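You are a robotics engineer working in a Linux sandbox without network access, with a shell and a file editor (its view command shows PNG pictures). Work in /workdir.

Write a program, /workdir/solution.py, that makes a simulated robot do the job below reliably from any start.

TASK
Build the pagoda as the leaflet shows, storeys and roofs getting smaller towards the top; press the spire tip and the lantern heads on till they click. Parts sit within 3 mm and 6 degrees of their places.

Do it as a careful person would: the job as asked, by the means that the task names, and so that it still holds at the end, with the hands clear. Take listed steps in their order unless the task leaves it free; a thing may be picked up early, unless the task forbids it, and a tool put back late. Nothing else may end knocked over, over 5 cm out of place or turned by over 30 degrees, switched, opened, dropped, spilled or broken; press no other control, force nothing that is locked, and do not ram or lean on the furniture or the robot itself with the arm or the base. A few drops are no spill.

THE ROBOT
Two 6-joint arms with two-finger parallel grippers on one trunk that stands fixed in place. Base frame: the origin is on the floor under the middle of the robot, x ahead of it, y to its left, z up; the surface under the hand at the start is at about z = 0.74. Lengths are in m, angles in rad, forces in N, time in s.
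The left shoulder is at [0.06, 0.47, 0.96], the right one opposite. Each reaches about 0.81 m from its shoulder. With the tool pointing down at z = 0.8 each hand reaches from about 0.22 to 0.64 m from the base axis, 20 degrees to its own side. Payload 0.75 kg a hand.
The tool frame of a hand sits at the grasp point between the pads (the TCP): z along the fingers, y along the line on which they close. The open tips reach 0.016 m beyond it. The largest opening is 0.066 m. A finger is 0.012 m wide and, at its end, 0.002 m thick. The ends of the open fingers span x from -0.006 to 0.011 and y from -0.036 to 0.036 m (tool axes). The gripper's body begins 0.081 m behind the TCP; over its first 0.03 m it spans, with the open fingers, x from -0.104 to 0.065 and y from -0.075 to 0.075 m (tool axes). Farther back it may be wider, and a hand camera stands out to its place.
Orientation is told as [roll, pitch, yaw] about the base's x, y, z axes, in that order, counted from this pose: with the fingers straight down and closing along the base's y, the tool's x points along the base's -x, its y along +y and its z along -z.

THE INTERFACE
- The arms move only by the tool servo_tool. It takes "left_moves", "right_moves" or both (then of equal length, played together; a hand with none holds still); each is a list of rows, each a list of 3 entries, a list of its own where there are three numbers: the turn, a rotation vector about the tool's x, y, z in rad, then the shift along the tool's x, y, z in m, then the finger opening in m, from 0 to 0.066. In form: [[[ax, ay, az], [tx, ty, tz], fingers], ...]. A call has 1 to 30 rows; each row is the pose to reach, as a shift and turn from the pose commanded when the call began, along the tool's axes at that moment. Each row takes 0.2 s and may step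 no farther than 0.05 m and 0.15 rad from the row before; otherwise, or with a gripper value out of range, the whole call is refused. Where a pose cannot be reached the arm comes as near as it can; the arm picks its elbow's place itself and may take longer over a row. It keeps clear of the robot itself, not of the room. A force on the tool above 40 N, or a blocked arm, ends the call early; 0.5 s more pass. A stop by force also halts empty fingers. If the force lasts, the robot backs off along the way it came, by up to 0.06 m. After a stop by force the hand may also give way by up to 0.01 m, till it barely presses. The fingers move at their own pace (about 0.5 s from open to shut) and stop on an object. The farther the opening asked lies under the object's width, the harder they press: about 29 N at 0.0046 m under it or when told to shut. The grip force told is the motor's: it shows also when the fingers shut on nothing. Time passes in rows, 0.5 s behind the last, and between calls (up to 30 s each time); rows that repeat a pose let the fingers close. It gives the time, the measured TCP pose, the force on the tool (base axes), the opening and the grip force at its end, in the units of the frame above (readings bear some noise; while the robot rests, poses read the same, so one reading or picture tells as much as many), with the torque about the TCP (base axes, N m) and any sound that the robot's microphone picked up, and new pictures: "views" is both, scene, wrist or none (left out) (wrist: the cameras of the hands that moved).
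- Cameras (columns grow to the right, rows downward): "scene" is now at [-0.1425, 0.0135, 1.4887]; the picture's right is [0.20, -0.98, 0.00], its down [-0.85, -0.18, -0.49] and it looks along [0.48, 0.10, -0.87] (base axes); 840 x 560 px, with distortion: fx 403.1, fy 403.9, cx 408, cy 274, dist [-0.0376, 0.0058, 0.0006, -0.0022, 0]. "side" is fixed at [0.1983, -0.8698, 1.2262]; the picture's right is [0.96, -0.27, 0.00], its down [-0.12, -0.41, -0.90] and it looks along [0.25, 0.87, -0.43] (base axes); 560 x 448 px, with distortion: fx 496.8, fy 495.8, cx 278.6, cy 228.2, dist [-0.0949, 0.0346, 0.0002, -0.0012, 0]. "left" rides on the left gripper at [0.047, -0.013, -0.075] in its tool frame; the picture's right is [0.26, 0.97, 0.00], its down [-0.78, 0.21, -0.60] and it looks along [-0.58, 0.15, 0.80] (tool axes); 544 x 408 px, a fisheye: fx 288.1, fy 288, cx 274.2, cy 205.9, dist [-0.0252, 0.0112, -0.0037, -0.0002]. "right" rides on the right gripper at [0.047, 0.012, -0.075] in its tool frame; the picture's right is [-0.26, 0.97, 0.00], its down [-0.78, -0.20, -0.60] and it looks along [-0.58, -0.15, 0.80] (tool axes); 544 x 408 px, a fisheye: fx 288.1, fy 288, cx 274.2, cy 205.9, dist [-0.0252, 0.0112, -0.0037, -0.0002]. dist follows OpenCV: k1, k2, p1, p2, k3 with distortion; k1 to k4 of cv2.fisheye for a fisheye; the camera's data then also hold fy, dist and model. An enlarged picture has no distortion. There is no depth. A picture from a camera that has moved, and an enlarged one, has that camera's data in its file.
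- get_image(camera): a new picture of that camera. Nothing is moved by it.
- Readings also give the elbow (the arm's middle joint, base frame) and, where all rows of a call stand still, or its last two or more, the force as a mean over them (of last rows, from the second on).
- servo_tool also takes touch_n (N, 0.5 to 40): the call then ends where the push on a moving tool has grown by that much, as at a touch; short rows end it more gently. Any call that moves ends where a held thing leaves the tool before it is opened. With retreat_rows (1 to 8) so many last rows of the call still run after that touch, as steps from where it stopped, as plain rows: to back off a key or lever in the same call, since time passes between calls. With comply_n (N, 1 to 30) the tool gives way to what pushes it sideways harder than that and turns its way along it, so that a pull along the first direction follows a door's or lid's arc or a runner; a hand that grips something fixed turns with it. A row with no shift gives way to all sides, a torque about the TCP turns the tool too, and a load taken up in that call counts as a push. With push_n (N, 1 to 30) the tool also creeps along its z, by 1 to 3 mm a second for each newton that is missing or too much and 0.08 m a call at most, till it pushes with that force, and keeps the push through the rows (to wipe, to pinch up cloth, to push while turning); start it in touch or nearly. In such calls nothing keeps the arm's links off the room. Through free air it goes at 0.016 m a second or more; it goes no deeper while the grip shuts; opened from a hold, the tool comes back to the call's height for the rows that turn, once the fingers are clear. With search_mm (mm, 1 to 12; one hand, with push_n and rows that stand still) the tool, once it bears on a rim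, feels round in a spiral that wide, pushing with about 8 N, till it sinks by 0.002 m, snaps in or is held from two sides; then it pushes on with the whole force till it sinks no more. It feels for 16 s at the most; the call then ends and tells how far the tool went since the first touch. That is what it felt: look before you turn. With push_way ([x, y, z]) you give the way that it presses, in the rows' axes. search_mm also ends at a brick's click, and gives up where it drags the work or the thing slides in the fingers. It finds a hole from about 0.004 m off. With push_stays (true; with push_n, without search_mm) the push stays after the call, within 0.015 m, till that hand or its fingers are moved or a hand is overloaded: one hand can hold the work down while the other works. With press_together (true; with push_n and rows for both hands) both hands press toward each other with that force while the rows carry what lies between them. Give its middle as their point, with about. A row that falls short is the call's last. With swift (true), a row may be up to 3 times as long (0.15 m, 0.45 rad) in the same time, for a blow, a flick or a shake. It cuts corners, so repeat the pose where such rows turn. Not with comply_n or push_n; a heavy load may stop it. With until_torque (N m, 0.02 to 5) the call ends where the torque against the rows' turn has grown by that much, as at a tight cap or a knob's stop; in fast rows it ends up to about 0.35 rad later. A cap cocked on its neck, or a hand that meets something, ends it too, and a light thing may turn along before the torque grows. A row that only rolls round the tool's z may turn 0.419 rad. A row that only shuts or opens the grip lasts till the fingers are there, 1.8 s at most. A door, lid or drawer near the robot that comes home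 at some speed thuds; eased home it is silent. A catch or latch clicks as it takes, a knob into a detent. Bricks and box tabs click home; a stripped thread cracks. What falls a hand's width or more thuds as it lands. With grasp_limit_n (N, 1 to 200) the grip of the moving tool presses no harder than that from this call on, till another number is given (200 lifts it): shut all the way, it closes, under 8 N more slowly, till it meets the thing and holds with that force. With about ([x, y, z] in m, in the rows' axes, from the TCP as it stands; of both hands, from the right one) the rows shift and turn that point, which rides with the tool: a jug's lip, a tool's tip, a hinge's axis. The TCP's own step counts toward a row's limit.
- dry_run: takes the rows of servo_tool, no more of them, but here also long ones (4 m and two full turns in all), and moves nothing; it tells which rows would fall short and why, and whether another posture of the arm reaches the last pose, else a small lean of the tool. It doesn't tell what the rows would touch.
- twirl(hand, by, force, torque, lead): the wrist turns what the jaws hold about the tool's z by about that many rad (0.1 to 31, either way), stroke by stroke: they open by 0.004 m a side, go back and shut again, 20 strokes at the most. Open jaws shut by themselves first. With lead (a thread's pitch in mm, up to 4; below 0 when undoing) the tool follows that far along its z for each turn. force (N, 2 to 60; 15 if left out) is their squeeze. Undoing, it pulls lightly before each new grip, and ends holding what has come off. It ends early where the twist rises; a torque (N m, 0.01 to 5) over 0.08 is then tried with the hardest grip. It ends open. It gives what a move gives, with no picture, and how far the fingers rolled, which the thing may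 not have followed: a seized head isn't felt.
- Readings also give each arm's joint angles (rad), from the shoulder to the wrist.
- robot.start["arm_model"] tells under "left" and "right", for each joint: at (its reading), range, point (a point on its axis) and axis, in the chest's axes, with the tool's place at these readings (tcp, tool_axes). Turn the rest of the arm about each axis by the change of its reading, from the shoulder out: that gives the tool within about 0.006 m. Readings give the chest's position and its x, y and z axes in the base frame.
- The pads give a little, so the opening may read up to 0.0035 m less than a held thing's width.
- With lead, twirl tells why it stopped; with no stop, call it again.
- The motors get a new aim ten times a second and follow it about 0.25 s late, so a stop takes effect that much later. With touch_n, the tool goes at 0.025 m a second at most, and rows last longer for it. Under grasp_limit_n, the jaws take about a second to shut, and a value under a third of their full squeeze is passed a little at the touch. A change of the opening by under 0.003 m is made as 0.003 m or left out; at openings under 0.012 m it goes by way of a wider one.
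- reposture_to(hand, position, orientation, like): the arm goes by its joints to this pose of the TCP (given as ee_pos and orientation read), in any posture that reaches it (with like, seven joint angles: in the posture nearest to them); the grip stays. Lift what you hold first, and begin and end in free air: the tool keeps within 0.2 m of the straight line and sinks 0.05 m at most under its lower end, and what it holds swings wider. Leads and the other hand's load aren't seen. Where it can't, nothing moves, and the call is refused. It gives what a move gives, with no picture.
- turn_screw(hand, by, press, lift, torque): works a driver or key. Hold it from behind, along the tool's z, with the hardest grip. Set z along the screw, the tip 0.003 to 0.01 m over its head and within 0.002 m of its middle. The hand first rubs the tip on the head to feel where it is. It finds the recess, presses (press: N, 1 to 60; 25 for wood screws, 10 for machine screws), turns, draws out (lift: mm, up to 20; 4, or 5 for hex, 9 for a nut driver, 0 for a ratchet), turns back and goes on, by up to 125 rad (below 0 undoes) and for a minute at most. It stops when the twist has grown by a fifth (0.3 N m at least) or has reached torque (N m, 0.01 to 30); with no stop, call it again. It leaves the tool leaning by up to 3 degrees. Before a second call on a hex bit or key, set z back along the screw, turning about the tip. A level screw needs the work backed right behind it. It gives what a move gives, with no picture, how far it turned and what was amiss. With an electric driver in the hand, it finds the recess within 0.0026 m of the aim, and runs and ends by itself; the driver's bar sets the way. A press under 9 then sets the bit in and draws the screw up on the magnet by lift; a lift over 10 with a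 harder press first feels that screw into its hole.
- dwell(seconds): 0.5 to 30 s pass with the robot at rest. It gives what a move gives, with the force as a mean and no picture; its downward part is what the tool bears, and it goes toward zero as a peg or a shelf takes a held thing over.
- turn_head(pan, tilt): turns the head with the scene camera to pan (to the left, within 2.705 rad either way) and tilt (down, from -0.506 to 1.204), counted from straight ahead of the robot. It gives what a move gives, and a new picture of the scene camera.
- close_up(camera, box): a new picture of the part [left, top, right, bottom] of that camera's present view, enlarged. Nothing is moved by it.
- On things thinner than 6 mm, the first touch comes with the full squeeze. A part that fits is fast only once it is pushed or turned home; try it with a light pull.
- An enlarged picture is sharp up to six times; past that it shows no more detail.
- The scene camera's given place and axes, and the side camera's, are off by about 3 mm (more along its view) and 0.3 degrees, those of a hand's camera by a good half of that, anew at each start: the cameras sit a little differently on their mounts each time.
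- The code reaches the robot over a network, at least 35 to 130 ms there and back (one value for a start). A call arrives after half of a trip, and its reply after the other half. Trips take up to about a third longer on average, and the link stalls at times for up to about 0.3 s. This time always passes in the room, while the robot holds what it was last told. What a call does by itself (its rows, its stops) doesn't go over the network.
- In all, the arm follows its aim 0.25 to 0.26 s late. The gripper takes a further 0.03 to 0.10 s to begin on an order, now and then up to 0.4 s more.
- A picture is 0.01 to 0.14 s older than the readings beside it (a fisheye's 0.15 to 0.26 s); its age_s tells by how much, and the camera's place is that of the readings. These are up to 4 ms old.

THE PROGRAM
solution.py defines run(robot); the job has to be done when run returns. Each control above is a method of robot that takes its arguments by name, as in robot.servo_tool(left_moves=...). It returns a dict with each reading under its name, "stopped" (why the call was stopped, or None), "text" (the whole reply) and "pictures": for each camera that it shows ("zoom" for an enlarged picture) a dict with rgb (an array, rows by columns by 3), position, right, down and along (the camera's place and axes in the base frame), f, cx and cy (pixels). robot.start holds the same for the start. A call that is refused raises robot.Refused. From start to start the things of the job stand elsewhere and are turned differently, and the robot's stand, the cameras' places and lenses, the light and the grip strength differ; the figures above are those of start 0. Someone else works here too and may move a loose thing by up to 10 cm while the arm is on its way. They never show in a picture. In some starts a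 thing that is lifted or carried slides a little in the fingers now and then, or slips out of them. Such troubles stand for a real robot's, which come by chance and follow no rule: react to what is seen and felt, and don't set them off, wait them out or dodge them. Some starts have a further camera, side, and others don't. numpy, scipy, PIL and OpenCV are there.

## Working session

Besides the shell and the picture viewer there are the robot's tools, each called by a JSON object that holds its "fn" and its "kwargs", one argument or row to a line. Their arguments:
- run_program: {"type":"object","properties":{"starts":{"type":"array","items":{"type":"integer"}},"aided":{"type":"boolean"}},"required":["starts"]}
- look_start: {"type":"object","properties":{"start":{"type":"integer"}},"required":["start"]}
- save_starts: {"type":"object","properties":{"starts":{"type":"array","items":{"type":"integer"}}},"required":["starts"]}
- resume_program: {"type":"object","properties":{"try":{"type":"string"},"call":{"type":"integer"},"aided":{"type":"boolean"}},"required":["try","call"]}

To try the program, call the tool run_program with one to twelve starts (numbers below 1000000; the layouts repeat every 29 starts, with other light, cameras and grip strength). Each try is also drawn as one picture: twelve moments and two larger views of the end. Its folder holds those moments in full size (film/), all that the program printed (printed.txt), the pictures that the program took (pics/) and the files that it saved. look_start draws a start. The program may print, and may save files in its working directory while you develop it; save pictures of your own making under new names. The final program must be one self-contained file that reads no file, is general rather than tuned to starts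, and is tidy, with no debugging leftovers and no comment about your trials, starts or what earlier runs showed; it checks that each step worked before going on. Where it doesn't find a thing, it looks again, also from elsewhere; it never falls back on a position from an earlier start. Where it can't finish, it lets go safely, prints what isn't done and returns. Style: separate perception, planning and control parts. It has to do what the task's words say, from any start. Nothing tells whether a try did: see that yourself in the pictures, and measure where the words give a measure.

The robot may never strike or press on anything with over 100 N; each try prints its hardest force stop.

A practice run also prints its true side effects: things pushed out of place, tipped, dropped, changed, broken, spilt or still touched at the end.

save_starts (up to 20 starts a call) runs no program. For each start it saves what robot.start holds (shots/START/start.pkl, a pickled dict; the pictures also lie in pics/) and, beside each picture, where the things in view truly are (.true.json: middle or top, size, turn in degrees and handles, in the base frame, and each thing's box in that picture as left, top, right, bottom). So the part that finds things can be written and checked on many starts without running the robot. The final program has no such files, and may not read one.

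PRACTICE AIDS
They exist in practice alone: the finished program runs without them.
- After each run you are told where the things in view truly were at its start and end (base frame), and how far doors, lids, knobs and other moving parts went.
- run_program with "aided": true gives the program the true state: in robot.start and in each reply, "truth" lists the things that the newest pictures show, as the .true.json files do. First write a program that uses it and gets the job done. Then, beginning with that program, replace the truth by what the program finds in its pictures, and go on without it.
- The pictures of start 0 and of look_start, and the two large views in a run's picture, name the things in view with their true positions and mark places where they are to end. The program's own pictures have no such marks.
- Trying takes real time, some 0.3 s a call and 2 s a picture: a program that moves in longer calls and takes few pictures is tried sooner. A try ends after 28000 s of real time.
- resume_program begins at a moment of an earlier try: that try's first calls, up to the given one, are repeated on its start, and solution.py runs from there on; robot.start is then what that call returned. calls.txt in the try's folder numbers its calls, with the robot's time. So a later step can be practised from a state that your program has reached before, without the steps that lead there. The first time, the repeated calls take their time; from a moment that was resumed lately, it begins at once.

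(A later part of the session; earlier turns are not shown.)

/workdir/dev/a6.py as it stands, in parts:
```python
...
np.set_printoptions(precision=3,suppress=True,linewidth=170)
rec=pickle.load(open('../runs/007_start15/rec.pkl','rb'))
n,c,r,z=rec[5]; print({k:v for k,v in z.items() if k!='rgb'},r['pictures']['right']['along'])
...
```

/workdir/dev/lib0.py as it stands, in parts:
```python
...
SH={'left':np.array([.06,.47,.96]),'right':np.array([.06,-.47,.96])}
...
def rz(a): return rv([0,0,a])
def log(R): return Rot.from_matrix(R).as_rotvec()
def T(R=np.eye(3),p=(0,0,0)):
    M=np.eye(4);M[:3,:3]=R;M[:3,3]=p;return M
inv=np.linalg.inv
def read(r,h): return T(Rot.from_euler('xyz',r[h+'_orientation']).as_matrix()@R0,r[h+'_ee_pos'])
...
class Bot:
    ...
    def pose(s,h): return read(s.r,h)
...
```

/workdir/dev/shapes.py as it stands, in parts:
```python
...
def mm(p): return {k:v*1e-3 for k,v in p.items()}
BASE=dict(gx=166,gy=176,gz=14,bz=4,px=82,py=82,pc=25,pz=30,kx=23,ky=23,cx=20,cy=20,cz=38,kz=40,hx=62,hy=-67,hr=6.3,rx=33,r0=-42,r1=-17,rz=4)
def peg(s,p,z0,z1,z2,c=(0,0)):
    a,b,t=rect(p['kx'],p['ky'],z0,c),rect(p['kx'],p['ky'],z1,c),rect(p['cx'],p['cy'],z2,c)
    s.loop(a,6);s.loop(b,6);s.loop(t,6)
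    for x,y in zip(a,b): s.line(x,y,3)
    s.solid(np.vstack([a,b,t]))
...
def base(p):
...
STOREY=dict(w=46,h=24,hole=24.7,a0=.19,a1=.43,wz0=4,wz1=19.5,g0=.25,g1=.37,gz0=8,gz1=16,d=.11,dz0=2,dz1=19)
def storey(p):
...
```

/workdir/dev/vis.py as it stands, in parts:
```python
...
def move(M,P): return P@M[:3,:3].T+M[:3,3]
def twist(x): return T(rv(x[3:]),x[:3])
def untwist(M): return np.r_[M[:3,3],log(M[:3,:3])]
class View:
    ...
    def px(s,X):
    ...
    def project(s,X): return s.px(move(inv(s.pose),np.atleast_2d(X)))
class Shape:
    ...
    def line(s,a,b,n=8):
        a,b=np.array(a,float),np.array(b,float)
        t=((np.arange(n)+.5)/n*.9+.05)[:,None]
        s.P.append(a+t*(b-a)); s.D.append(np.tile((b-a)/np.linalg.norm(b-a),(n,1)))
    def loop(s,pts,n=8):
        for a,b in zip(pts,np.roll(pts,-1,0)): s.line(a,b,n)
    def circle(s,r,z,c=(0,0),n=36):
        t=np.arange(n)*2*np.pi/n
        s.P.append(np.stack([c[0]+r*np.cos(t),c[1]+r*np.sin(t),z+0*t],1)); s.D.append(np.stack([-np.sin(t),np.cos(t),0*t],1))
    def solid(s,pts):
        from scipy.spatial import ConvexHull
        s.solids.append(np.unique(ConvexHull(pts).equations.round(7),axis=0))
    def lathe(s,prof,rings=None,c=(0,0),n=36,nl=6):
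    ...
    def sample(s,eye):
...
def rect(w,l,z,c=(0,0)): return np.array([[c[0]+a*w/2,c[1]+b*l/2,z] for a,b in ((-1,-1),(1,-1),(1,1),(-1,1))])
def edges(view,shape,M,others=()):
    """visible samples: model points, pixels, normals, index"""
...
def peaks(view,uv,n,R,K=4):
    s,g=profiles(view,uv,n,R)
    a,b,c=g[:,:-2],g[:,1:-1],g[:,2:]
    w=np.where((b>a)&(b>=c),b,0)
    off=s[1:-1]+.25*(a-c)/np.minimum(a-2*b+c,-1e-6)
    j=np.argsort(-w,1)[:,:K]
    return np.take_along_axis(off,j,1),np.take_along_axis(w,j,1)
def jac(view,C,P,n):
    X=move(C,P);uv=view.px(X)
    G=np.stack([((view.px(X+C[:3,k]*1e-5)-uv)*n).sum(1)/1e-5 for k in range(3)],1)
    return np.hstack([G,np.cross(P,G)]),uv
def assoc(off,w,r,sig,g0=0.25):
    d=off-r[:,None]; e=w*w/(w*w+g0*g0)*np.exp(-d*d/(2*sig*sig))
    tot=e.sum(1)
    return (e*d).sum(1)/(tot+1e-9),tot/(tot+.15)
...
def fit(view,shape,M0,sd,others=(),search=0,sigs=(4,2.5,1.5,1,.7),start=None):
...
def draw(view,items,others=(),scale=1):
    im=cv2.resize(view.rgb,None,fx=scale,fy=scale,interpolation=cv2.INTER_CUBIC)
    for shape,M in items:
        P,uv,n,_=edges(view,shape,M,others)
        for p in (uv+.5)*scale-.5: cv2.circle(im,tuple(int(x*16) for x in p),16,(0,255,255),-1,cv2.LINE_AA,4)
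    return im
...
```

View /workdir/pics/m.png

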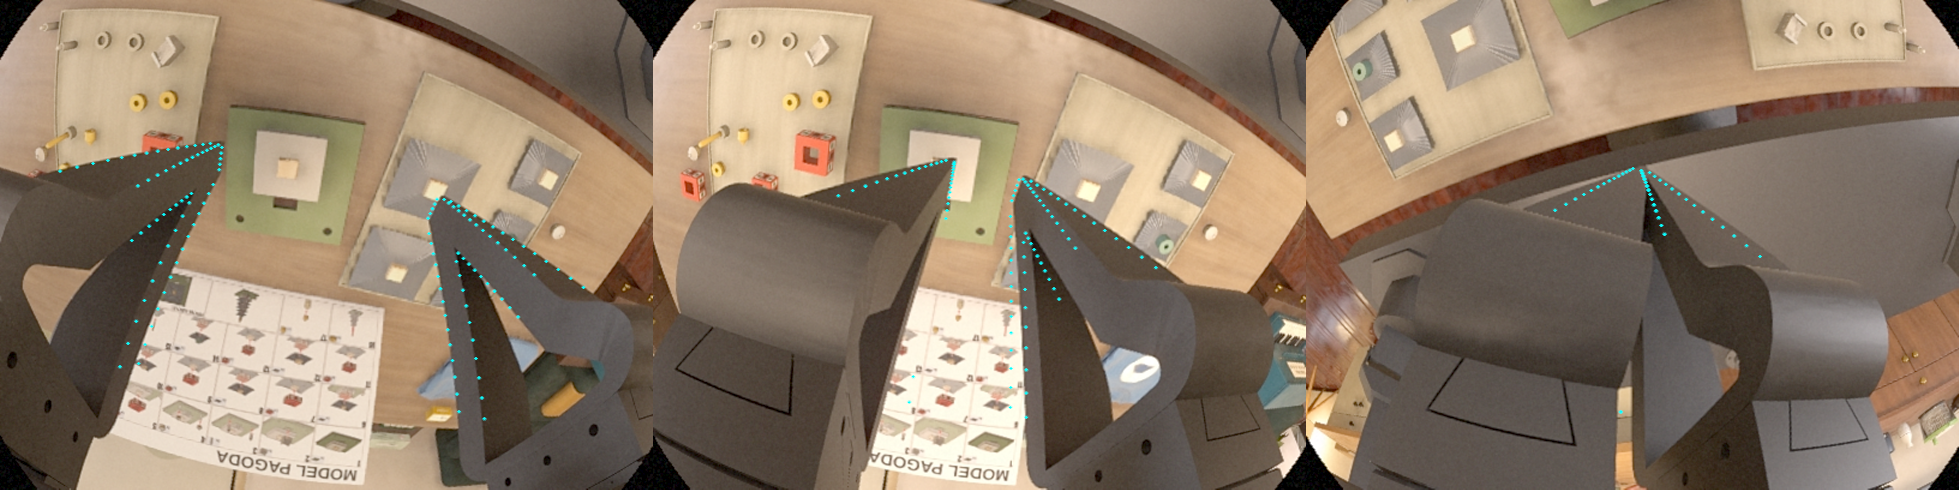

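```bash
cd /workdir/dev && cat >> vis.py <<'E'
def bundle2(groups,par,free,sigs=(3,2,1.5,1,1,.7,.7),psd=3.):
    """groups: list of dict(M, M0, sd, views=[(view, build, others)]); all views of a group share the pose M"""
    par=dict(par); p0=dict(par); nf=len(free)
    for sig in sigs:
      for rep in range(2):
        A=np.eye(nf)/psd**2; b=np.array([p0[k]-par[k] for k in free])/psd**2; keep=[];res=[];cache={}
        for G in groups:
            W=np.diag(1/np.array(G['sd'])**2); H=W.copy(); g=-W@untwist(inv(G['M0'])@G['M']); B=np.zeros((6,nf))
            for view,build,oth in G['views']:
                if build not in cache: cache[build]=build(par),[build({**par,k:par[k]+.02}) for k in free]
                sh,shd=cache[build]; M=G['M']
                P,uv,n,idx=edges(view,sh,M,oth); C=inv(view.pose)@M; eye=inv(C)[:3,3]
                if len(P)<5: continue
                off,w=peaks(view,uv,n,np.ceil(2.5*sig+1)); d,k=assoc(off,w,np.zeros(len(P)),sig)
                J,_=jac(view,C,P,n); res.append((k.mean(),np.sqrt((k*d*d).sum()/k.sum())))
                Q=np.stack([((view.px(move(C,x.sample(eye)[0][idx]))-uv)*n).sum(1)/.02 for x in shd],1)
                H+=J.T@(J*k[:,None]); B+=J.T@(Q*k[:,None]); g+=J.T@(k*d); A+=Q.T@(Q*k[:,None]); b+=Q.T@(k*d)
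            H=inv(H); A-=B.T@H@B; b-=B.T@H@g; keep.append((H,B,g))
        x=np.linalg.solve(A,b)
        for kk,v in zip(free,x): par[kk]+=v
        for G,(H,B,g) in zip(groups,keep): G['M']=G['M']@twist(H@(g-B@x))
    print(' '.join(f'{k}={par[k]:.2f}~{s*.5:.2f}' for k,s in zip(free,np.sqrt(np.diag(inv(A))))),np.mean(res,0).round(2))
    return par
E
cat > a8.py <<'E'
from shapes import *
np.set_printoptions(precision=2,suppress=True,linewidth=170)
F=dict(x0=-1,x1=9.3,zt=15.5,xa=-13.5,xb=23,xh=4.7,zh=-6,xl=-6,xr=15.5,t0=1.3,tb=17,y0=0,y1=.5)
def fingers(p,w):
    p=mm(p);s=Shape()
    for sg in (-1,1):
        def V(x,y,z): return np.array([x,sg*(w/2+y+p['y0']+p['y1']*(.016-z)/.06),z])
        a,b=V(p['x0'],0,p['zt']),V(p['x1'],0,p['zt']); A,B=V(p['xa'],0,-.05),V(p['xb'],0,-.04)
        h=V(p['xh'],0,p['zh']); bo,Bo=V(p['x1'],p['t0'],p['zt']),V(p['xb'],p['tb'],-.04)
        s.line(a,b,5);s.line(a,A,14);s.line(b,B,14);s.line(h,V(p['xl'],0,-.055),10);s.line(h,V(p['xr'],0,-.042),10);s.line(bo,Bo,14)
        s.solid([a,b,A,B,bo,Bo,V(p['x0'],p['t0'],p['zt']),V(p['xa'],p['tb'],-.05)])
        s.solid([V(x,y,z) for x,z in ((.025,-.043),(.031,-.05),(.032,-.058),(.027,-.066),(.024,-.09),(-.008,-.09),(-.014,-.055)) for y in (0,.022)])
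    return s
groups=[]; op=lambda p:fingers(p,.066)
def tv(r,h):
    v=View(r['pictures'][h]); v.pose=inv(read(r,h))@v.pose; return v
rec=pickle.load(open('../runs/010_start1/rec.pkl','rb'))
for s in range(0,29):
    st=pickle.load(open(f'../shots/{s}/start.pkl','rb'))
    for h in SH:
        v=tv(st,h)
        M,H,q=fit(v,op(F),np.eye(4),[.0012]*3+[.002]*3,search=10,sigs=(4,3,2))
        groups.append(dict(M=M,M0=np.eye(4),sd=[.0005]*3+[.001]*3,views=[(v,op,())]))
ex=[(tv(rec[i][0],'left'),lambda p,w=w:fingers(p,w),()) for i,w in ((1,.0197),(4,0),(0,.066))]
groups[2]['views']+=ex*4
par=bundle2(groups,F,list(F),sigs=(4,3,3,2,2,1.5,1,1,.7))
for g in groups: g['M']=fit(g['views'][0][0],op(par),np.eye(4),[.0015]*3+[.002]*3,start=g['M'],sigs=(2,1,.7))[0]
E=np.array([untwist(o['M']) for o in groups])*1e3
for k in (0,1): print(np.median(E[k::2],0),E[k::2].std(0))
ims=[(255*(draw(v,[(b(par),groups[2]['M'])],scale=1.2)/255.)**.6).astype(np.uint8) for v,b,_ in ex]
cv2.imwrite('../pics/m.png',np.hstack(ims)[:,:,::-1])
E
time python a8.py
```

```text
x0=-1.55~0.05 x1=9.79~0.04 zt=14.20~0.07 xa=-17.15~0.06 xb=20.63~0.04 xh=3.42~0.04 zh=-5.40~0.06 xl=-13.43~0.06 xr=14.56~0.04 t0=1.18~0.05 tb=19.88~0.05 y0=-0.84~0.02 y1=5.19~0.03 [0.59 0.57]
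[ 0.35 -0.38 -0.17 -0.32  0.28  0.19] [1.06 0.77 1.71 0.59 0.29 0.74]
[-0.2   0.56 -0.15  1.4   0.14 -0.1 ] [1.45 0.73 1.52 0.65 0.26 0.82]
real	0m3.905s
user	0m3.896s
sys	0m0.200s
```

View /workdir/pics/m.png

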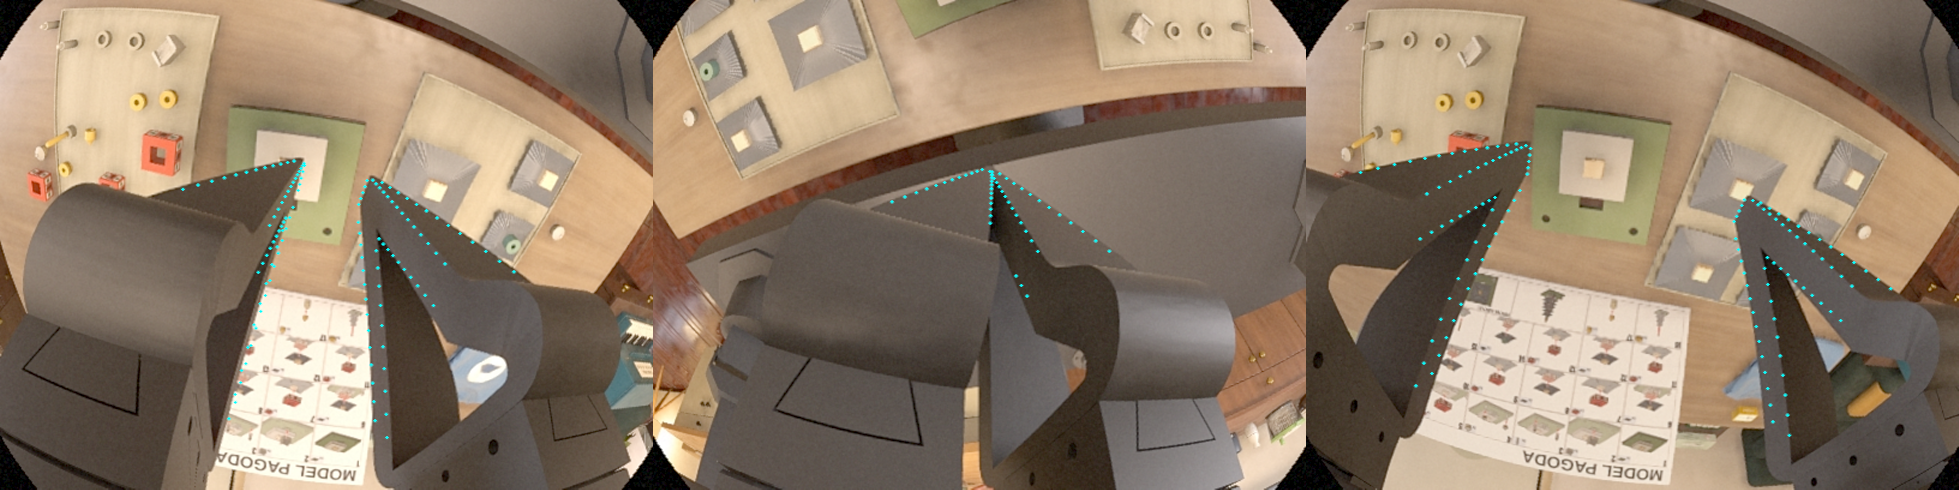

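```bash
cd /workdir/dev && sed -i 's/^F=dict.*/F=dict(x0=-1.5,x1=9.5,zt=15,xa=-14.5,xb=22,xh=4.2,zh=-6,xl=-8,xr=15,t0=1.3,tb=18.5,y0=-.3,y1=2.2)/; s/sigs=(4,3,3,2,2,1.5,1,1,.7)/sigs=(3,3,2,2,2,1.5,1.5,1,1,.7,.7)/' a8.py && python a8.py
```

```text
x0=-0.76~0.05 x1=9.12~0.04 zt=15.47~0.06 xa=-24.04~0.05 xb=20.04~0.04 xh=2.55~0.04 zh=-3.63~0.06 xl=-15.81~0.05 xr=13.14~0.04 t0=1.62~0.05 tb=20.73~0.05 y0=-0.16~0.02 y1=5.76~0.03 [0.7  0.44]
[ 0.33 -0.11 -0.07  0.28  0.08  0.04] [1.1  0.79 1.76 0.63 0.35 0.75]
[-0.2   0.28 -0.01  0.88  0.04 -0.05] [1.49 0.75 1.6  0.77 0.29 0.89]
```

View /workdir/pics/m.png

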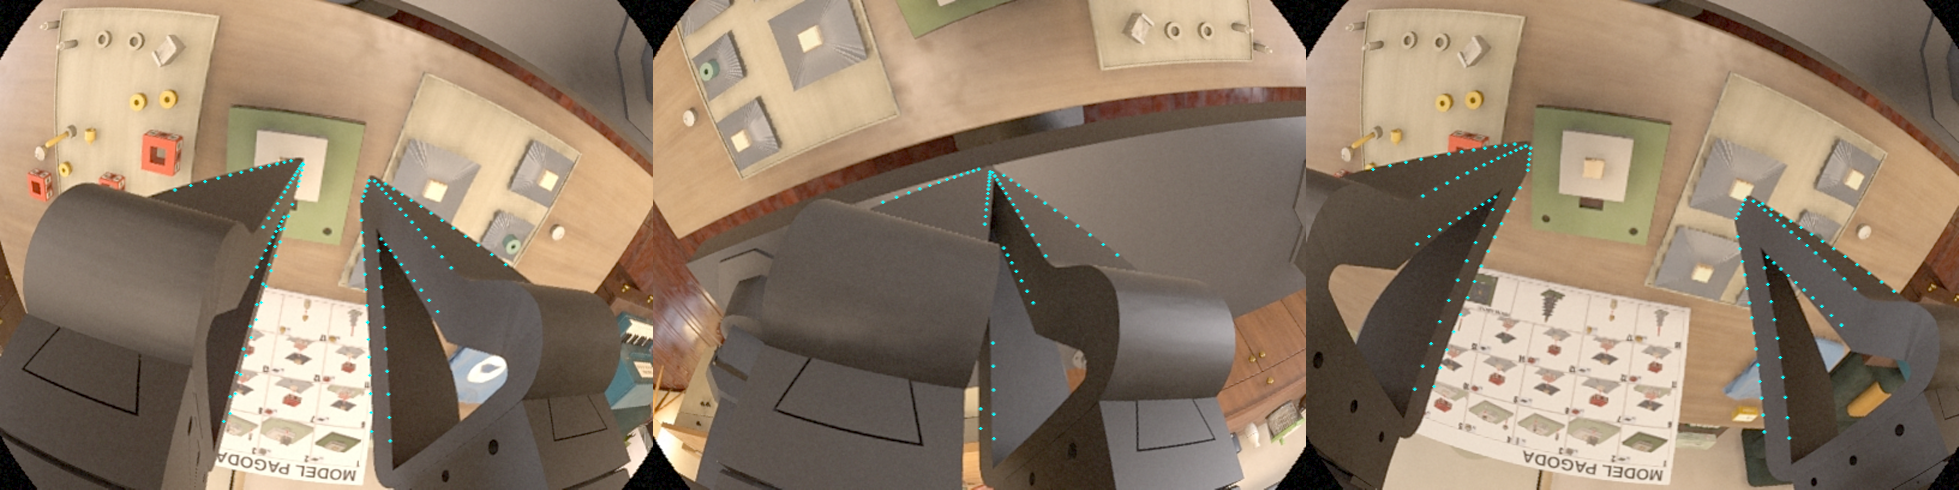

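```bash
cd /workdir/dev && cat > m11.py <<'E'
from vis import *
def mosaic(tiles):
    f=np.mean([t['f'] for t in tiles])
    box=np.array([[-t['cx']/t['f'],-t['cy']/t['f'],(t['rgb'].shape[1]-1-t['cx'])/t['f'],(t['rgb'].shape[0]-1-t['cy'])/t['f']] for t in tiles])*f
    lo,hi=box[:,:2].min(0),box[:,2:].max(0); w,h=(hi-lo).astype(int)
    im=np.zeros((h,w,3),np.uint8)
    for t,b in zip(tiles,box):
        A=np.array([[f/t['f'],0,b[0]-lo[0]],[0,f/t['f'],b[1]-lo[1]]])
        cv2.warpAffine(t['rgb'],A,(w,h),im,cv2.INTER_LINEAR,cv2.BORDER_TRANSPARENT)
    return dict(tiles[0],rgb=im,f=f,cx=-lo[0],cy=-lo[1])
if __name__=='__main__':
    d=pickle.load(open('../runs/010_start28/survey.pkl','rb'))
    print([(t['rgb'].shape,t['f'],t['cx'],t['cy']) for t in d['tiles']])
    m=mosaic(d['tiles']); print(m['rgb'].shape)
    cv2.imwrite('../pics/m.png',m['rgb'][:,250:2250,::-1])
E
python m11.py
```

```text
[((564, 840, 3), 1635.8, 1212.0, 510.6), ((564, 840, 3), 1665.5, 426.7, 511.4), ((564, 840, 3), 1613.3, -353.1, 509.0), ((564, 840, 3), 1635.8, 1212.0, 0.8), ((564, 840, 3), 1666.1, 426.6, -1.5), ((564, 840, 3), 1613.3, -353.1, 2.9)]
(1085, 2424, 3)
```

View /workdir/pics/m.png

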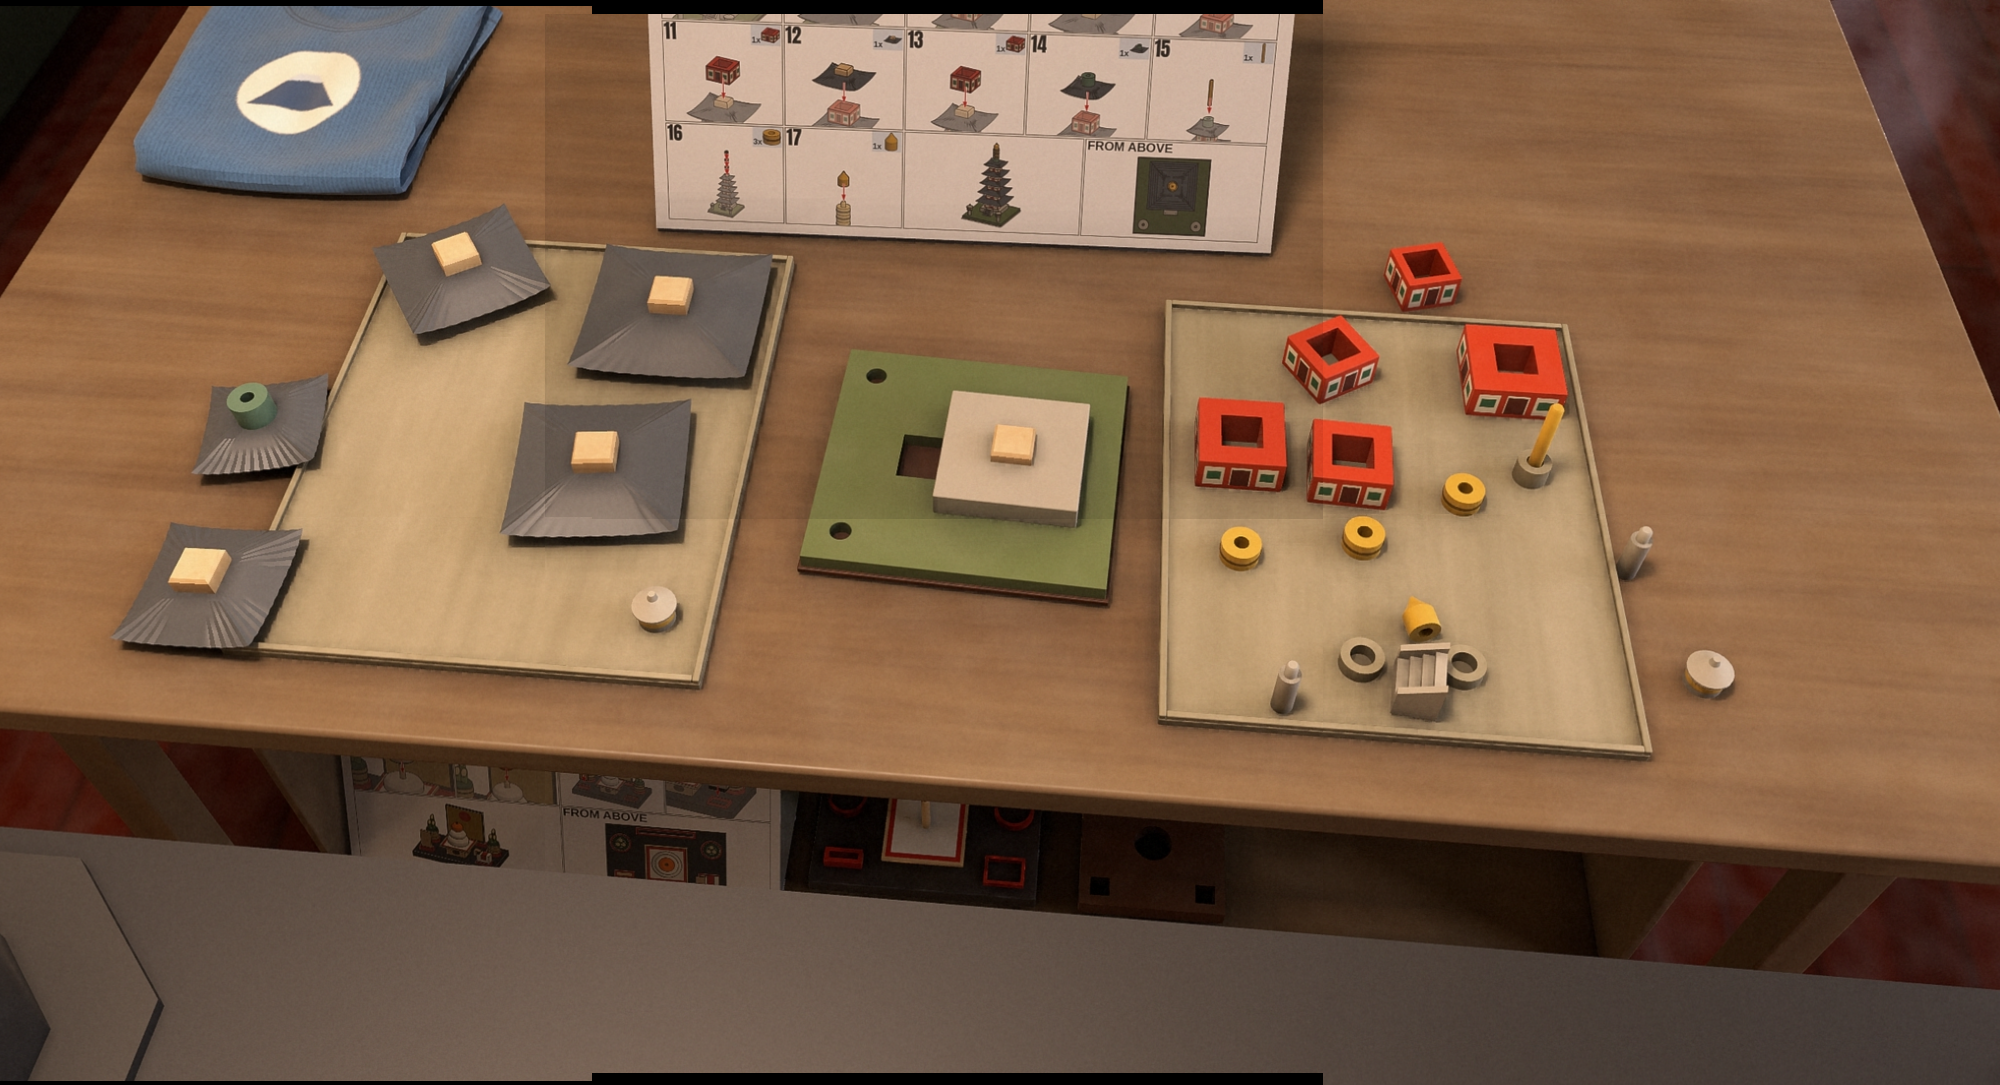

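```bash
cd /workdir/dev && cat > m12.py <<'E'
from m11 import *
ims=[]
for s in (1,3,5,8,9,12,14,24,26,28):
    d=pickle.load(open(f'../runs/010_start{s}/survey.pkl','rb')); v=View(mosaic(d['tiles']))
    t=[t for t in d['truth'] if t['name']=='stone stairs'][0]; u=v.project(t['centre'])[0].astype(int)
    im=cv2.resize(v.rgb[u[1]-55:u[1]+55,u[0]-55:u[0]+55],(330,330),interpolation=cv2.INTER_CUBIC); cv2.putText(im,str(t['yaw']),(5,20),0,.7,(255,255,0),2); ims.append(im)
rec=pickle.load(open('../runs/007_start15/rec.pkl','rb'))
b=[cv2.resize((255*(rec[i][3]['rgb']/255.)**.7).astype(np.uint8)[::-1,::-1],(550,550)) for i in (23,25,26)]
cv2.imwrite('../pics/m.png',np.vstack([np.hstack(ims[:5]),np.hstack(ims[5:]),np.hstack(b)])[:,:,::-1])
E
python m12.py
```

```text
(no output)
```

View /workdir/pics/m.png

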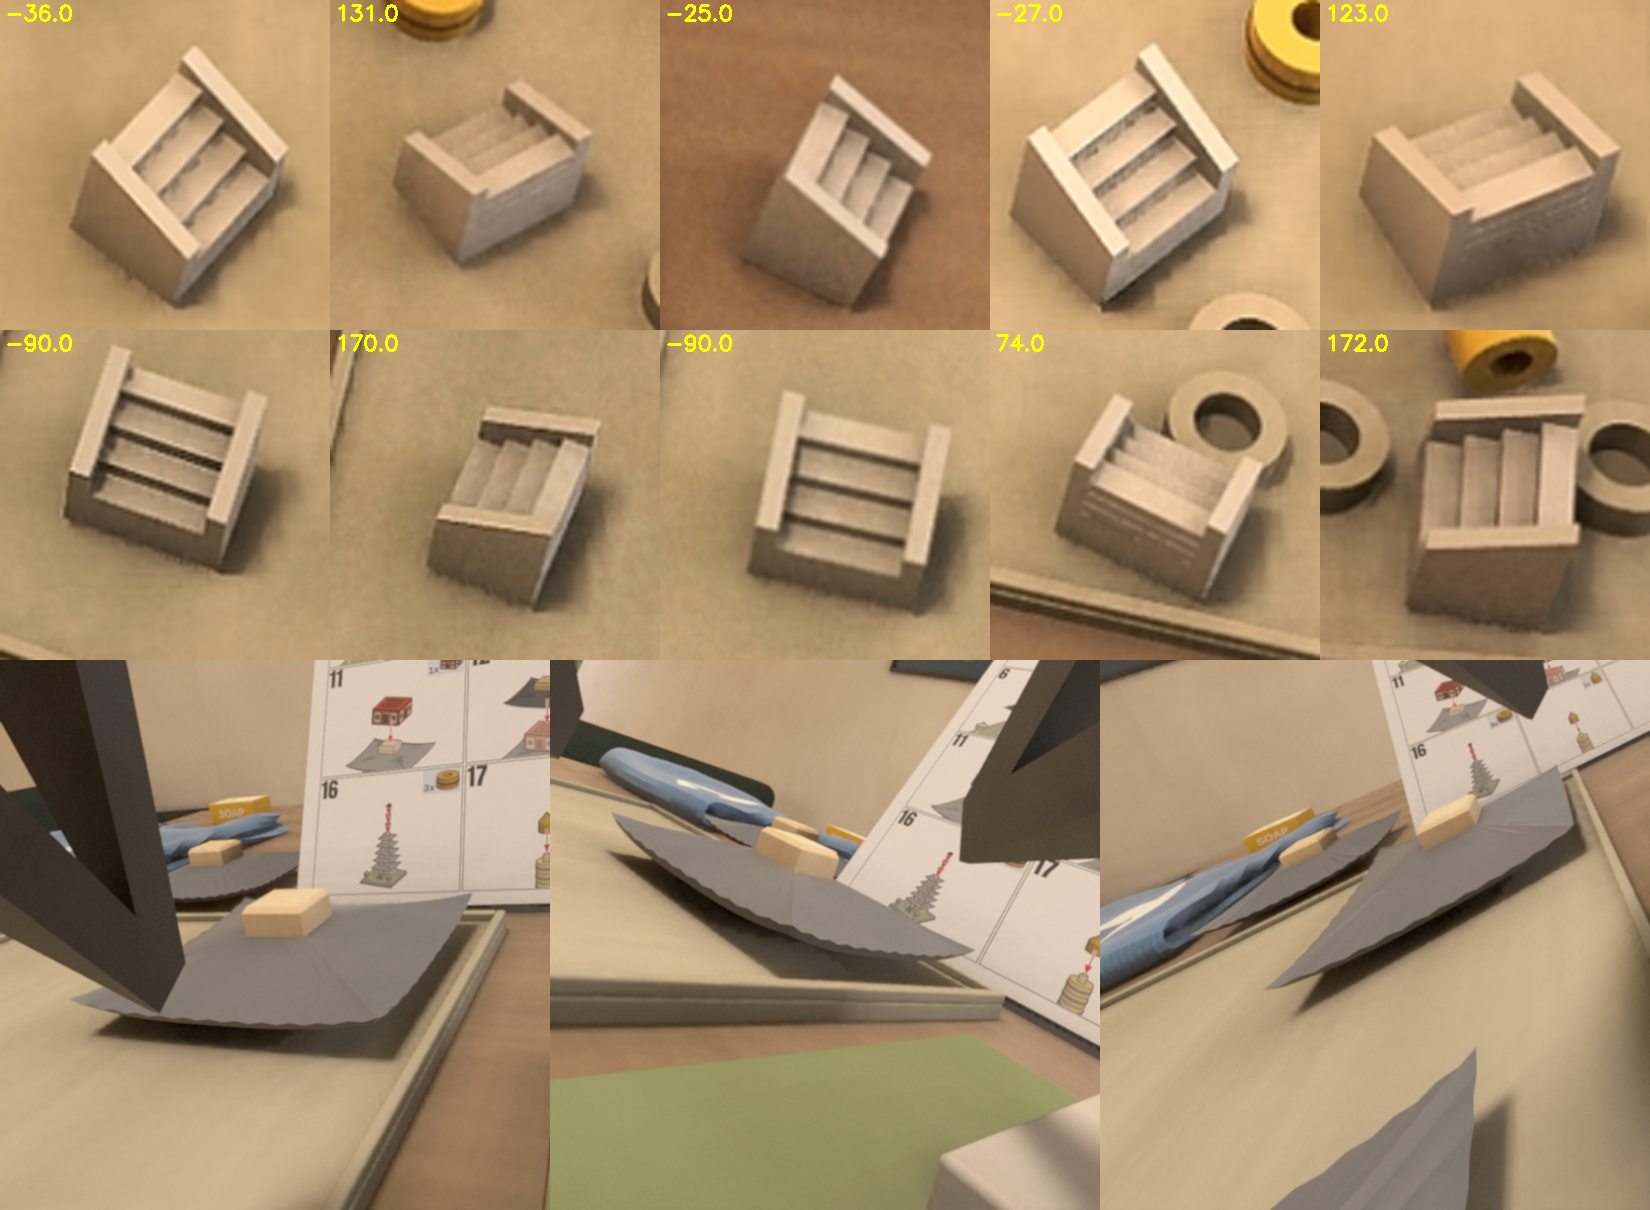

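```bash
cd /workdir/dev && cat >> shapes.py <<'E'
STAIRS=dict(w=32,d=24,t=4,z1=14,rise=4,f=19,b=31)
def stairs(p):
    p=mm(p);s=Shape();w,d,t=p['w']/2,p['d']/2,p['t']
    s.loop(rect(2*w,2*d,0),8)
    for sg in (-1,1):
        top=np.array([[sg*w,-d,p['f']],[sg*w,d,p['b']],[sg*(w-t),d,p['b']],[sg*(w-t),-d,p['f']]])
        for a,b,n in zip(top,np.roll(top,-1,0),(8,2,8,2)): s.line(a,b,n)
        for a in top[:2]: s.line(a,a*[1,1,0],6)
        s.solid(np.vstack([top,top*[1,1,0]]))
    for i in range(4):
        y,z=-d+i*d/2,p['z1']+i*p['rise']
        s.line([t-w,y,z],[w-t,y,z],6)
        if i: s.line([t-w,y,z-p['rise']],[w-t,y,z-p['rise']],6)
        s.solid(np.vstack([rect(2*(w-t),d-y,k,(0,(d+y)/2)) for k in (0,z)]))
    s.line([t-w,d,z],[w-t,d,z],6)
    return s
ROOF=dict(dw=0,e=9,e1=0,u=6,u1=0,u4=0,k=23.7,c=20.7,z0=22,z1=30.5,br=11,bri=4.4,bz=38,b0=22)
def roof(p,w,boss=False):
    p=mm(p);s=Shape();a=(w+p['dw'])/2;g=(w-.092)/.02
    t=np.linspace(-1,1,13); z=p['e']+g*p['e1']+(p['u']+g*p['u1'])*t*t+p['u4']*(t**4-t*t)
    for i in range(4):
        E=np.stack([a*t,-a+0*t,z],1)@rz(i*np.pi/2).T
        for x,y in zip(E,E[1:]): s.line(x,y,2)
    s.solid(np.vstack([rect(1.9*a,1.9*a,z[6]),rect(p['k'],p['k'],p['z0']-.0005)]))
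    if boss:
        s.lathe([(p['br'],p['b0']),(p['br'],p['bz'])],nl=6); s.circle(p['bri'],p['bz'],n=20)
    else: peg(s,dict(kx=p['k'],ky=p['k'],cx=p['c'],cy=p['c']),p['z0'],p['z1'],.032)
    return s
TRAY=dict(a=320,b=260,t=4,h=11,f=6)
def tray(p):
    p=mm(p);s=Shape();a,b,t=p['a'],p['b'],p['t']
    box(s,a,b,0,p['h'],n=24); s.solids=[]
    s.loop(rect(a-2*t,b-2*t,p['h']),24); s.loop(rect(a-2*t,b-2*t,p['f']),24)
    for c,w,l in (((0,b/2-t/2),a,t),((0,t/2-b/2),a,t),((a/2-t/2,0),t,b),((t/2-a/2,0),t,b)): s.solid(np.vstack([rect(w,l,z,c) for z in (0,p['h'])]))
    return s
E
cat > a9.py <<'E'
from shapes import *
from m11 import mosaic
from scipy.optimize import least_squares
np.set_printoptions(precision=3,suppress=True,linewidth=170)
N=['first','second','third','fourth','fifth']
BASE.update(px=84,py=84,kx=23.7,ky=23.7,cx=20.7,cy=20.7,cz=38.5,hy=-68,hr=6.2,r0=-43,r1=-18)
STOREY.update(wz0=3.3,wz1=19.2)
def tp(t): return T(rz(np.radians(t['yaw'])),[*t['centre'][:2],t['foot_top_z'][0]])
SD=[.003,.003,.0002,.002,.002,.02]
views={};G={'stairs':[],'roof':[],'base':[],'storey':[]}
RB=[lambda p,i=i:roof(p,.112-.01*i,i==4) for i in range(5)]
SB=[lambda p,i=i:storey({**p,'w':56-5*i}) for i in range(5)]
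for s in (1,3,5,8,9,12,14,24,26,28):
    d=pickle.load(open(f'../runs/010_start{s}/survey.pkl','rb')); v=View(mosaic(d['tiles'])); tr={t['name']:t for t in d['truth']}
    A=[];B=[]
    for n,sh in [('pagoda base',base(BASE))]+[(N[i]+' storey',SB[i](STOREY)) for i in range(5)]+[(N[i]+' roof',RB[i](ROOF)) for i in range(5)]:
        if n not in tr or tr[n]['tilt']: continue
        M,H,q=fit(v,sh,tp(tr[n]),[.005,.005,.0001,.002,.002,.02],search=20,sigs=(3,2,1.5,1))
        c=[0,0,.02]; A.append(move(tp(tr[n]),np.array(c))); B.append(v.project(move(M,np.array(c)))[0])
    A,B=np.array(A),np.array(B); P0=v.pose
    def res(x): v.pose=P0@twist(x); return np.r_[(v.project(A)-B).ravel(),x/[.003,.003,.005,.005,.005,.005]*.6]
    o=least_squares(res,np.zeros(6),x_scale=1e-3,loss='soft_l1'); r=res(o.x); print(s,o.x*1e3,np.std(r[:-6]).round(2))
    views[s]=(v,tr)
    def add(k,n,b,par):
        if n in tr and not tr[n]['tilt']:
            M,H,q=fit(v,b(par),tp(tr[n]),[.001,.001,.0002,.002,.002,.02],sigs=(3,2))
            G[k].append(dict(M=M,M0=tp(tr[n]),sd=[.0005,.0005,.0003,.002,.002,.02],views=[(v,b,())]))
    add('stairs','stone stairs',stairs,STAIRS); add('base','pagoda base',base,BASE)
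    for i in range(5): add('roof',N[i]+' roof',RB[i],ROOF); add('storey',N[i]+' storey',SB[i],STOREY)
pickle.dump({s:(v.pose,tr) for s,(v,tr) in views.items()},open('a9.pkl','wb'))
ps=bundle2(G['stairs'],STAIRS,list(STAIRS),sigs=(2,2,1.5,1,1,.7))
pr=bundle2(G['roof'],ROOF,list(ROOF),sigs=(3,3,2,2,1.5,1,1,.7))
pb=bundle2(G['base'],BASE,list(BASE)[:-1],sigs=(1.5,1,1,.7))
pt=bundle2(G['storey'],STOREY,['h','hole','a0','a1','wz0','wz1'],sigs=(1.5,1,1,.7))
ims=[]
for g,p,R in [(g,pr,110) for g in G['roof'][:5]]+[(g,ps,50) for g in G['stairs'][:5]]:
    v,b,_=g['views'][0]; u=v.project(move(g['M'],np.array([0,0,.015])))[0].astype(int)
    c=View(dict(rgb=v.rgb[u[1]-R:u[1]+R,u[0]-R:u[0]+R].copy(),f=v.f,cx=v.cx-u[0]+R,cy=v.cy-u[1]+R,right=v.pose[:3,0],down=v.pose[:3,1],along=v.pose[:3,2],position=v.pose[:3,3]))
    ims.append(draw(c,[(b(p),g['M'])],scale=200/R))
cv2.imwrite('../pics/m.png',np.vstack([np.hstack(ims[:5]),np.hstack(ims[5:])])[:,:,::-1])
E
time python a9.py
```

```text
1 [-2.288 -2.318 -1.189 -1.063 -1.35  -3.649] 0.29
3 [-0.934  0.223  0.579 -1.475  2.664 -2.849] 0.21
5 [-2.584 -2.641 -2.322  2.34  -1.144 -3.766] 0.39
8 [ 1.138 -0.221  1.645  1.581  6.651  0.862] 0.44
9 [-1.502  1.248  1.114  2.433  1.621 -2.692] 0.42
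12 [ 0.056  1.898  3.328 -6.371  1.261  1.129] 0.34
14 [-0.5    0.123  1.926 -0.042 -2.47  -0.705] 0.25
24 [-1.818  0.279  1.77   2.276 -0.614  5.449] 0.37
26 [-0.181  2.15   4.043 -0.936 -0.445 -2.67 ] 0.29
28 [-1.964  0.824 -4.902  2.467 -0.185 -1.415] 0.28
w=32.12~0.04 d=24.04~0.04 t=4.17~0.03 z1=13.24~0.11 rise=3.92~0.04 f=20.29~0.10 b=30.36~0.10 [0.81 0.3 ]
dw=0.05~0.01 e=12.15~0.03 e1=0.27~0.04 u=4.18~0.04 u1=-0.10~0.05 u4=2.87~0.14 k=23.85~0.05 c=24.40~0.03 z0=22.56~0.05 z1=30.50~1.50 br=11.91~0.02 bri=3.83~0.03 bz=38.16~0.06 b0=22.10~0.08 [0.85 0.26]
gx=165.99~0.04 gy=176.02~0.05 gz=15.22~0.10 bz=5.20~0.12 px=83.88~0.04 py=84.08~0.05 pc=24.96~0.02 pz=31.07~0.11 kx=23.64~0.05 ky=23.51~0.07 cx=21.35~0.07 cy=21.22~0.08 cz=36.67~0.13 kz=39.54~0.11 hx=62.02~0.03 hy=-68.07~0.04 hr=6.24~0.02 rx=32.69~0.07 r0=-42.95~0.06 r1=-18.27~0.07 [0.82 0.32]
h=23.63~0.02 hole=24.42~0.02 a0=0.19~0.00 a1=0.43~0.00 wz0=3.30~0.04 wz1=19.48~0.04 [0.83 0.31]
real	0m11.014s
user	0m10.944s
sys	0m0.607s
```

View /workdir/pics/m.png

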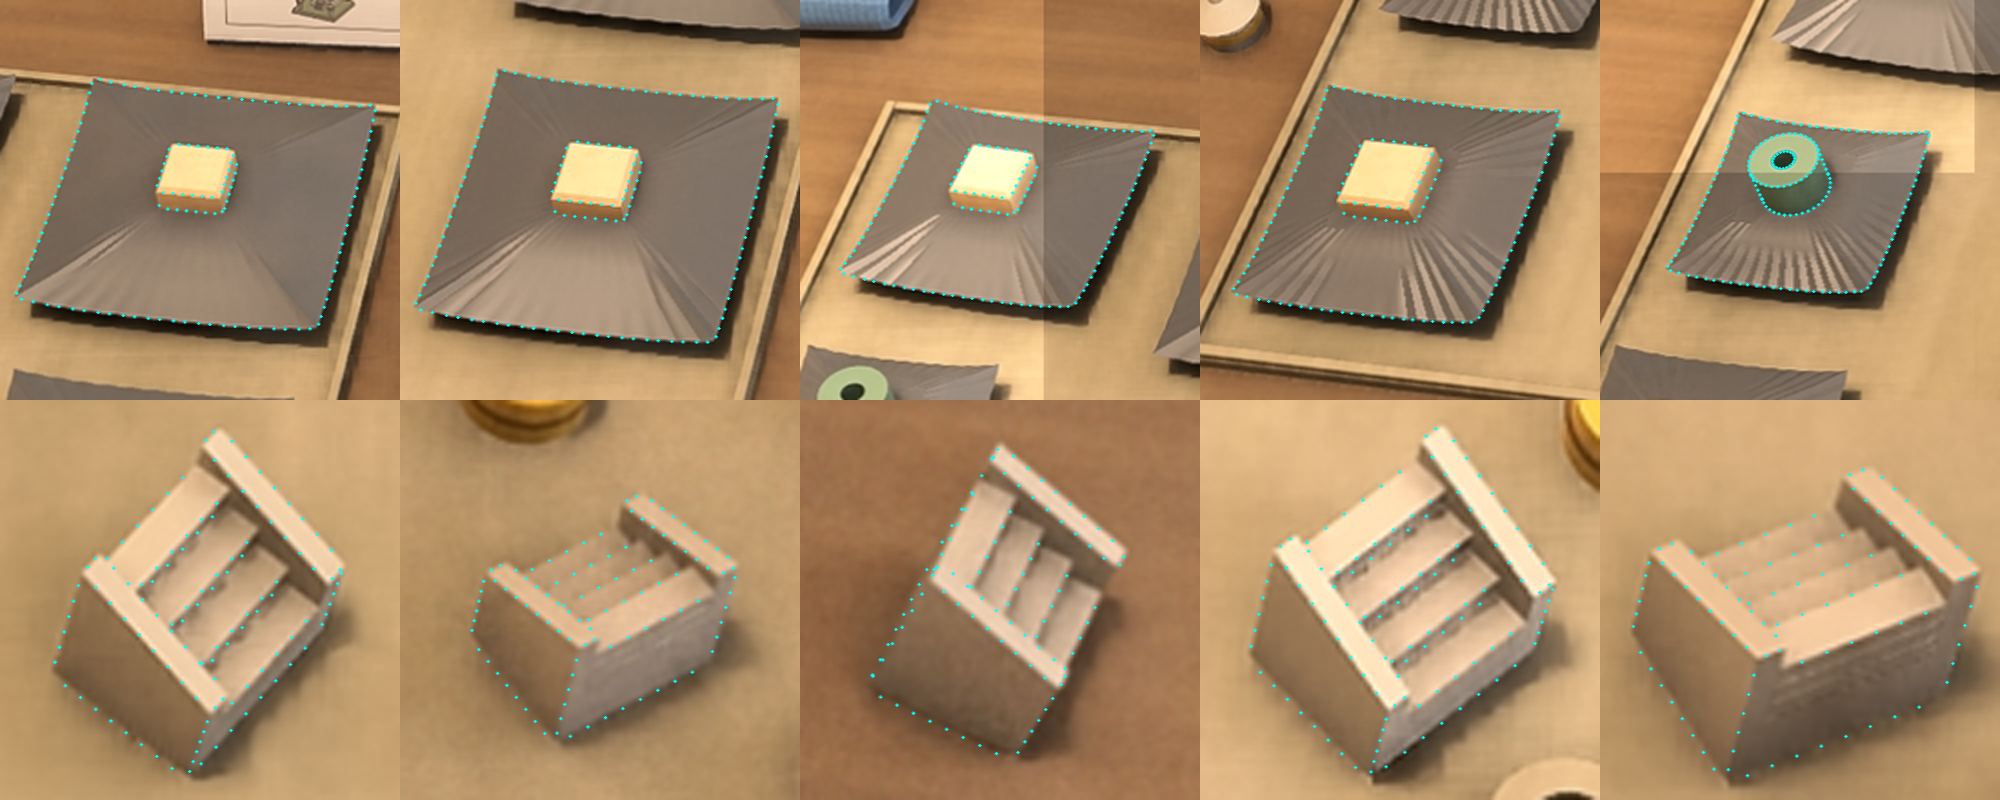

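```bash
cd /workdir/dev && cat > a10.py <<'E'
from shapes import *
from m11 import mosaic
cal=pickle.load(open('a9.pkl','rb'))
def tp(t): return T(rz(np.radians(t['yaw'])),[*t['centre'][:2],t['foot_top_z'][0]])
out={}
for s,(pose,tr) in cal.items():
    d=pickle.load(open(f'../runs/010_start{s}/survey.pkl','rb')); v=View(mosaic(d['tiles'])); v.pose=pose
    def c(n,p,w=False):
        X=move(tp(tr[n]),np.array(p)*1e-3) if not w else np.array(tr[n]['centre'])*[1,1,0]+p
        u=v.project(X)[0].round().astype(int); return np.median(v.rgb[u[1]-1:u[1]+2,u[0]-1:u[0]+2].reshape(-1,3),0)
    o=dict(plat=c('pagoda base',[28,25,30]),green=c('pagoda base',[65,0,14]),peg=c('pagoda base',[0,25,40]),red=c('first storey',[20,0,24]),ring=c('spire ring',[8,0,12]),
      roof=c('first roof',[35,0,15]),roof2=c('first roof',[-35,0,15]),boss=c('fifth roof',[8,0,38]),stair=c('stone stairs',[14,0,26]),table=c('pagoda base',[-.13,0,.74],1),tray=c('spire',[-.17,.15,.746],1),
      trayL=c('second roof',[-.085,0,.746],1))
    for k,x in o.items(): out.setdefault(k,[]).append(x)
np.set_printoptions(linewidth=200,suppress=True)
L={k:np.log(np.array(x)+4) for k,x in out.items()}
print('plat',np.array(out['plat']).astype(int).tolist())
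for k in L:
    D=L[k]-(L['plat'] if k!='plat' else 0)
    print(k.ljust(6),'r-g',(100*(D[:,0]-D[:,1])).round().astype(int),'g-b',(100*(D[:,1]-D[:,2])).round().astype(int),'lum',(100*D[:,1]).round().astype(int))
E
python a10.py
```

```text
plat [[245, 205, 157], [234, 197, 156], [242, 211, 171], [255, 232, 187], [248, 205, 158], [223, 194, 157], [220, 192, 155], [231, 204, 166], [243, 208, 169], [212, 177, 143]]
plat   r-g [18 17 13  9 19 14 13 12 15 18] g-b [26 23 21 21 25 21 21 20 20 21] lum [534 530 537 546 534 529 528 534 536 520]
green  r-g [-10 -11  -9  -3 -10 -12 -11 -10 -11 -12] g-b [31 27 27 27 30 30 28 30 28 27] lum [-39 -34 -36 -36 -40 -35 -37 -37 -37 -32]
peg    r-g [-7  1 -3 -9 -8  3 -1 -2 -4  6] g-b [ 8 15 10 11 11 15 12 12 12 15] lum [11  7  8  8 11  5  8  9  9  7]
red    r-g [ 97  98 101  95  90  96  96  95  96  97] g-b [36 38 40 33 30 35 37 33 37 36] lum [ -99  -96 -100  -95  -88  -94  -96  -93  -95  -89]
ring   r-g [13 17 15  8 10 15 13 13 14 13] g-b [77 85 74 71 81 79 75 70 82 83] lum [-10 -11 -10  -8  -7  -9 -10  -7 -10  -2]
roof   r-g [-6 -5 -2  1 -7 -4 -3 -1 -5 -7] g-b [-16 -15 -15 -14 -15  -8 -14  -8 -15 -15] lum [-57 -56 -61 -65 -61 -73 -61 -45 -60 -60]
roof2  r-g [-4 -4 -1  3 -4 -6 -3 -3 -4 -6] g-b [-10  -6 -12  -7 -11 -12  -8 -10  -9  -9] lum [-67 -68 -70 -75 -72 -62 -71 -67 -70 -72]
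boss   r-g [-23 -22 -20 -15 -24 -22 -23 -21 -23 -25] g-b [ 5  7  6  9  7  7  8  7 10 10] lum [ -4  -4  -9 -19 -18 -15  -9 -10 -28 -19]
stair  r-g [-3  2  0  0  1  0  3  2 -1  0] g-b [-7  1 -6 -4  0  0  3  0 -2  3] lum [ 2 -5 -2  0 -5 -4 -7 -6  0  1]
table  r-g [16 17 20 23 15 19 18 18 16 17] g-b [14 18 16 19 14 18 16 20 17 14] lum [-56 -49 -53 -50 -53 -59 -61 -57 -56 -50]
tray   r-g [ 2  3  5 10  8  3  4  4  4  6] g-b [ 7  9 10  9 73 10  9  8 12  8] lum [-17 -20 -22 -18  -5 -17 -15 -19 -29 -94]
trayL  r-g [ 3 18  6 11  4  4  2 -1  3  3] g-b [ 9 19 10 11  8 10  3 -3  9 11] lum [-14 -61 -17 -16 -39 -15  -6   0 -14 -12]
```

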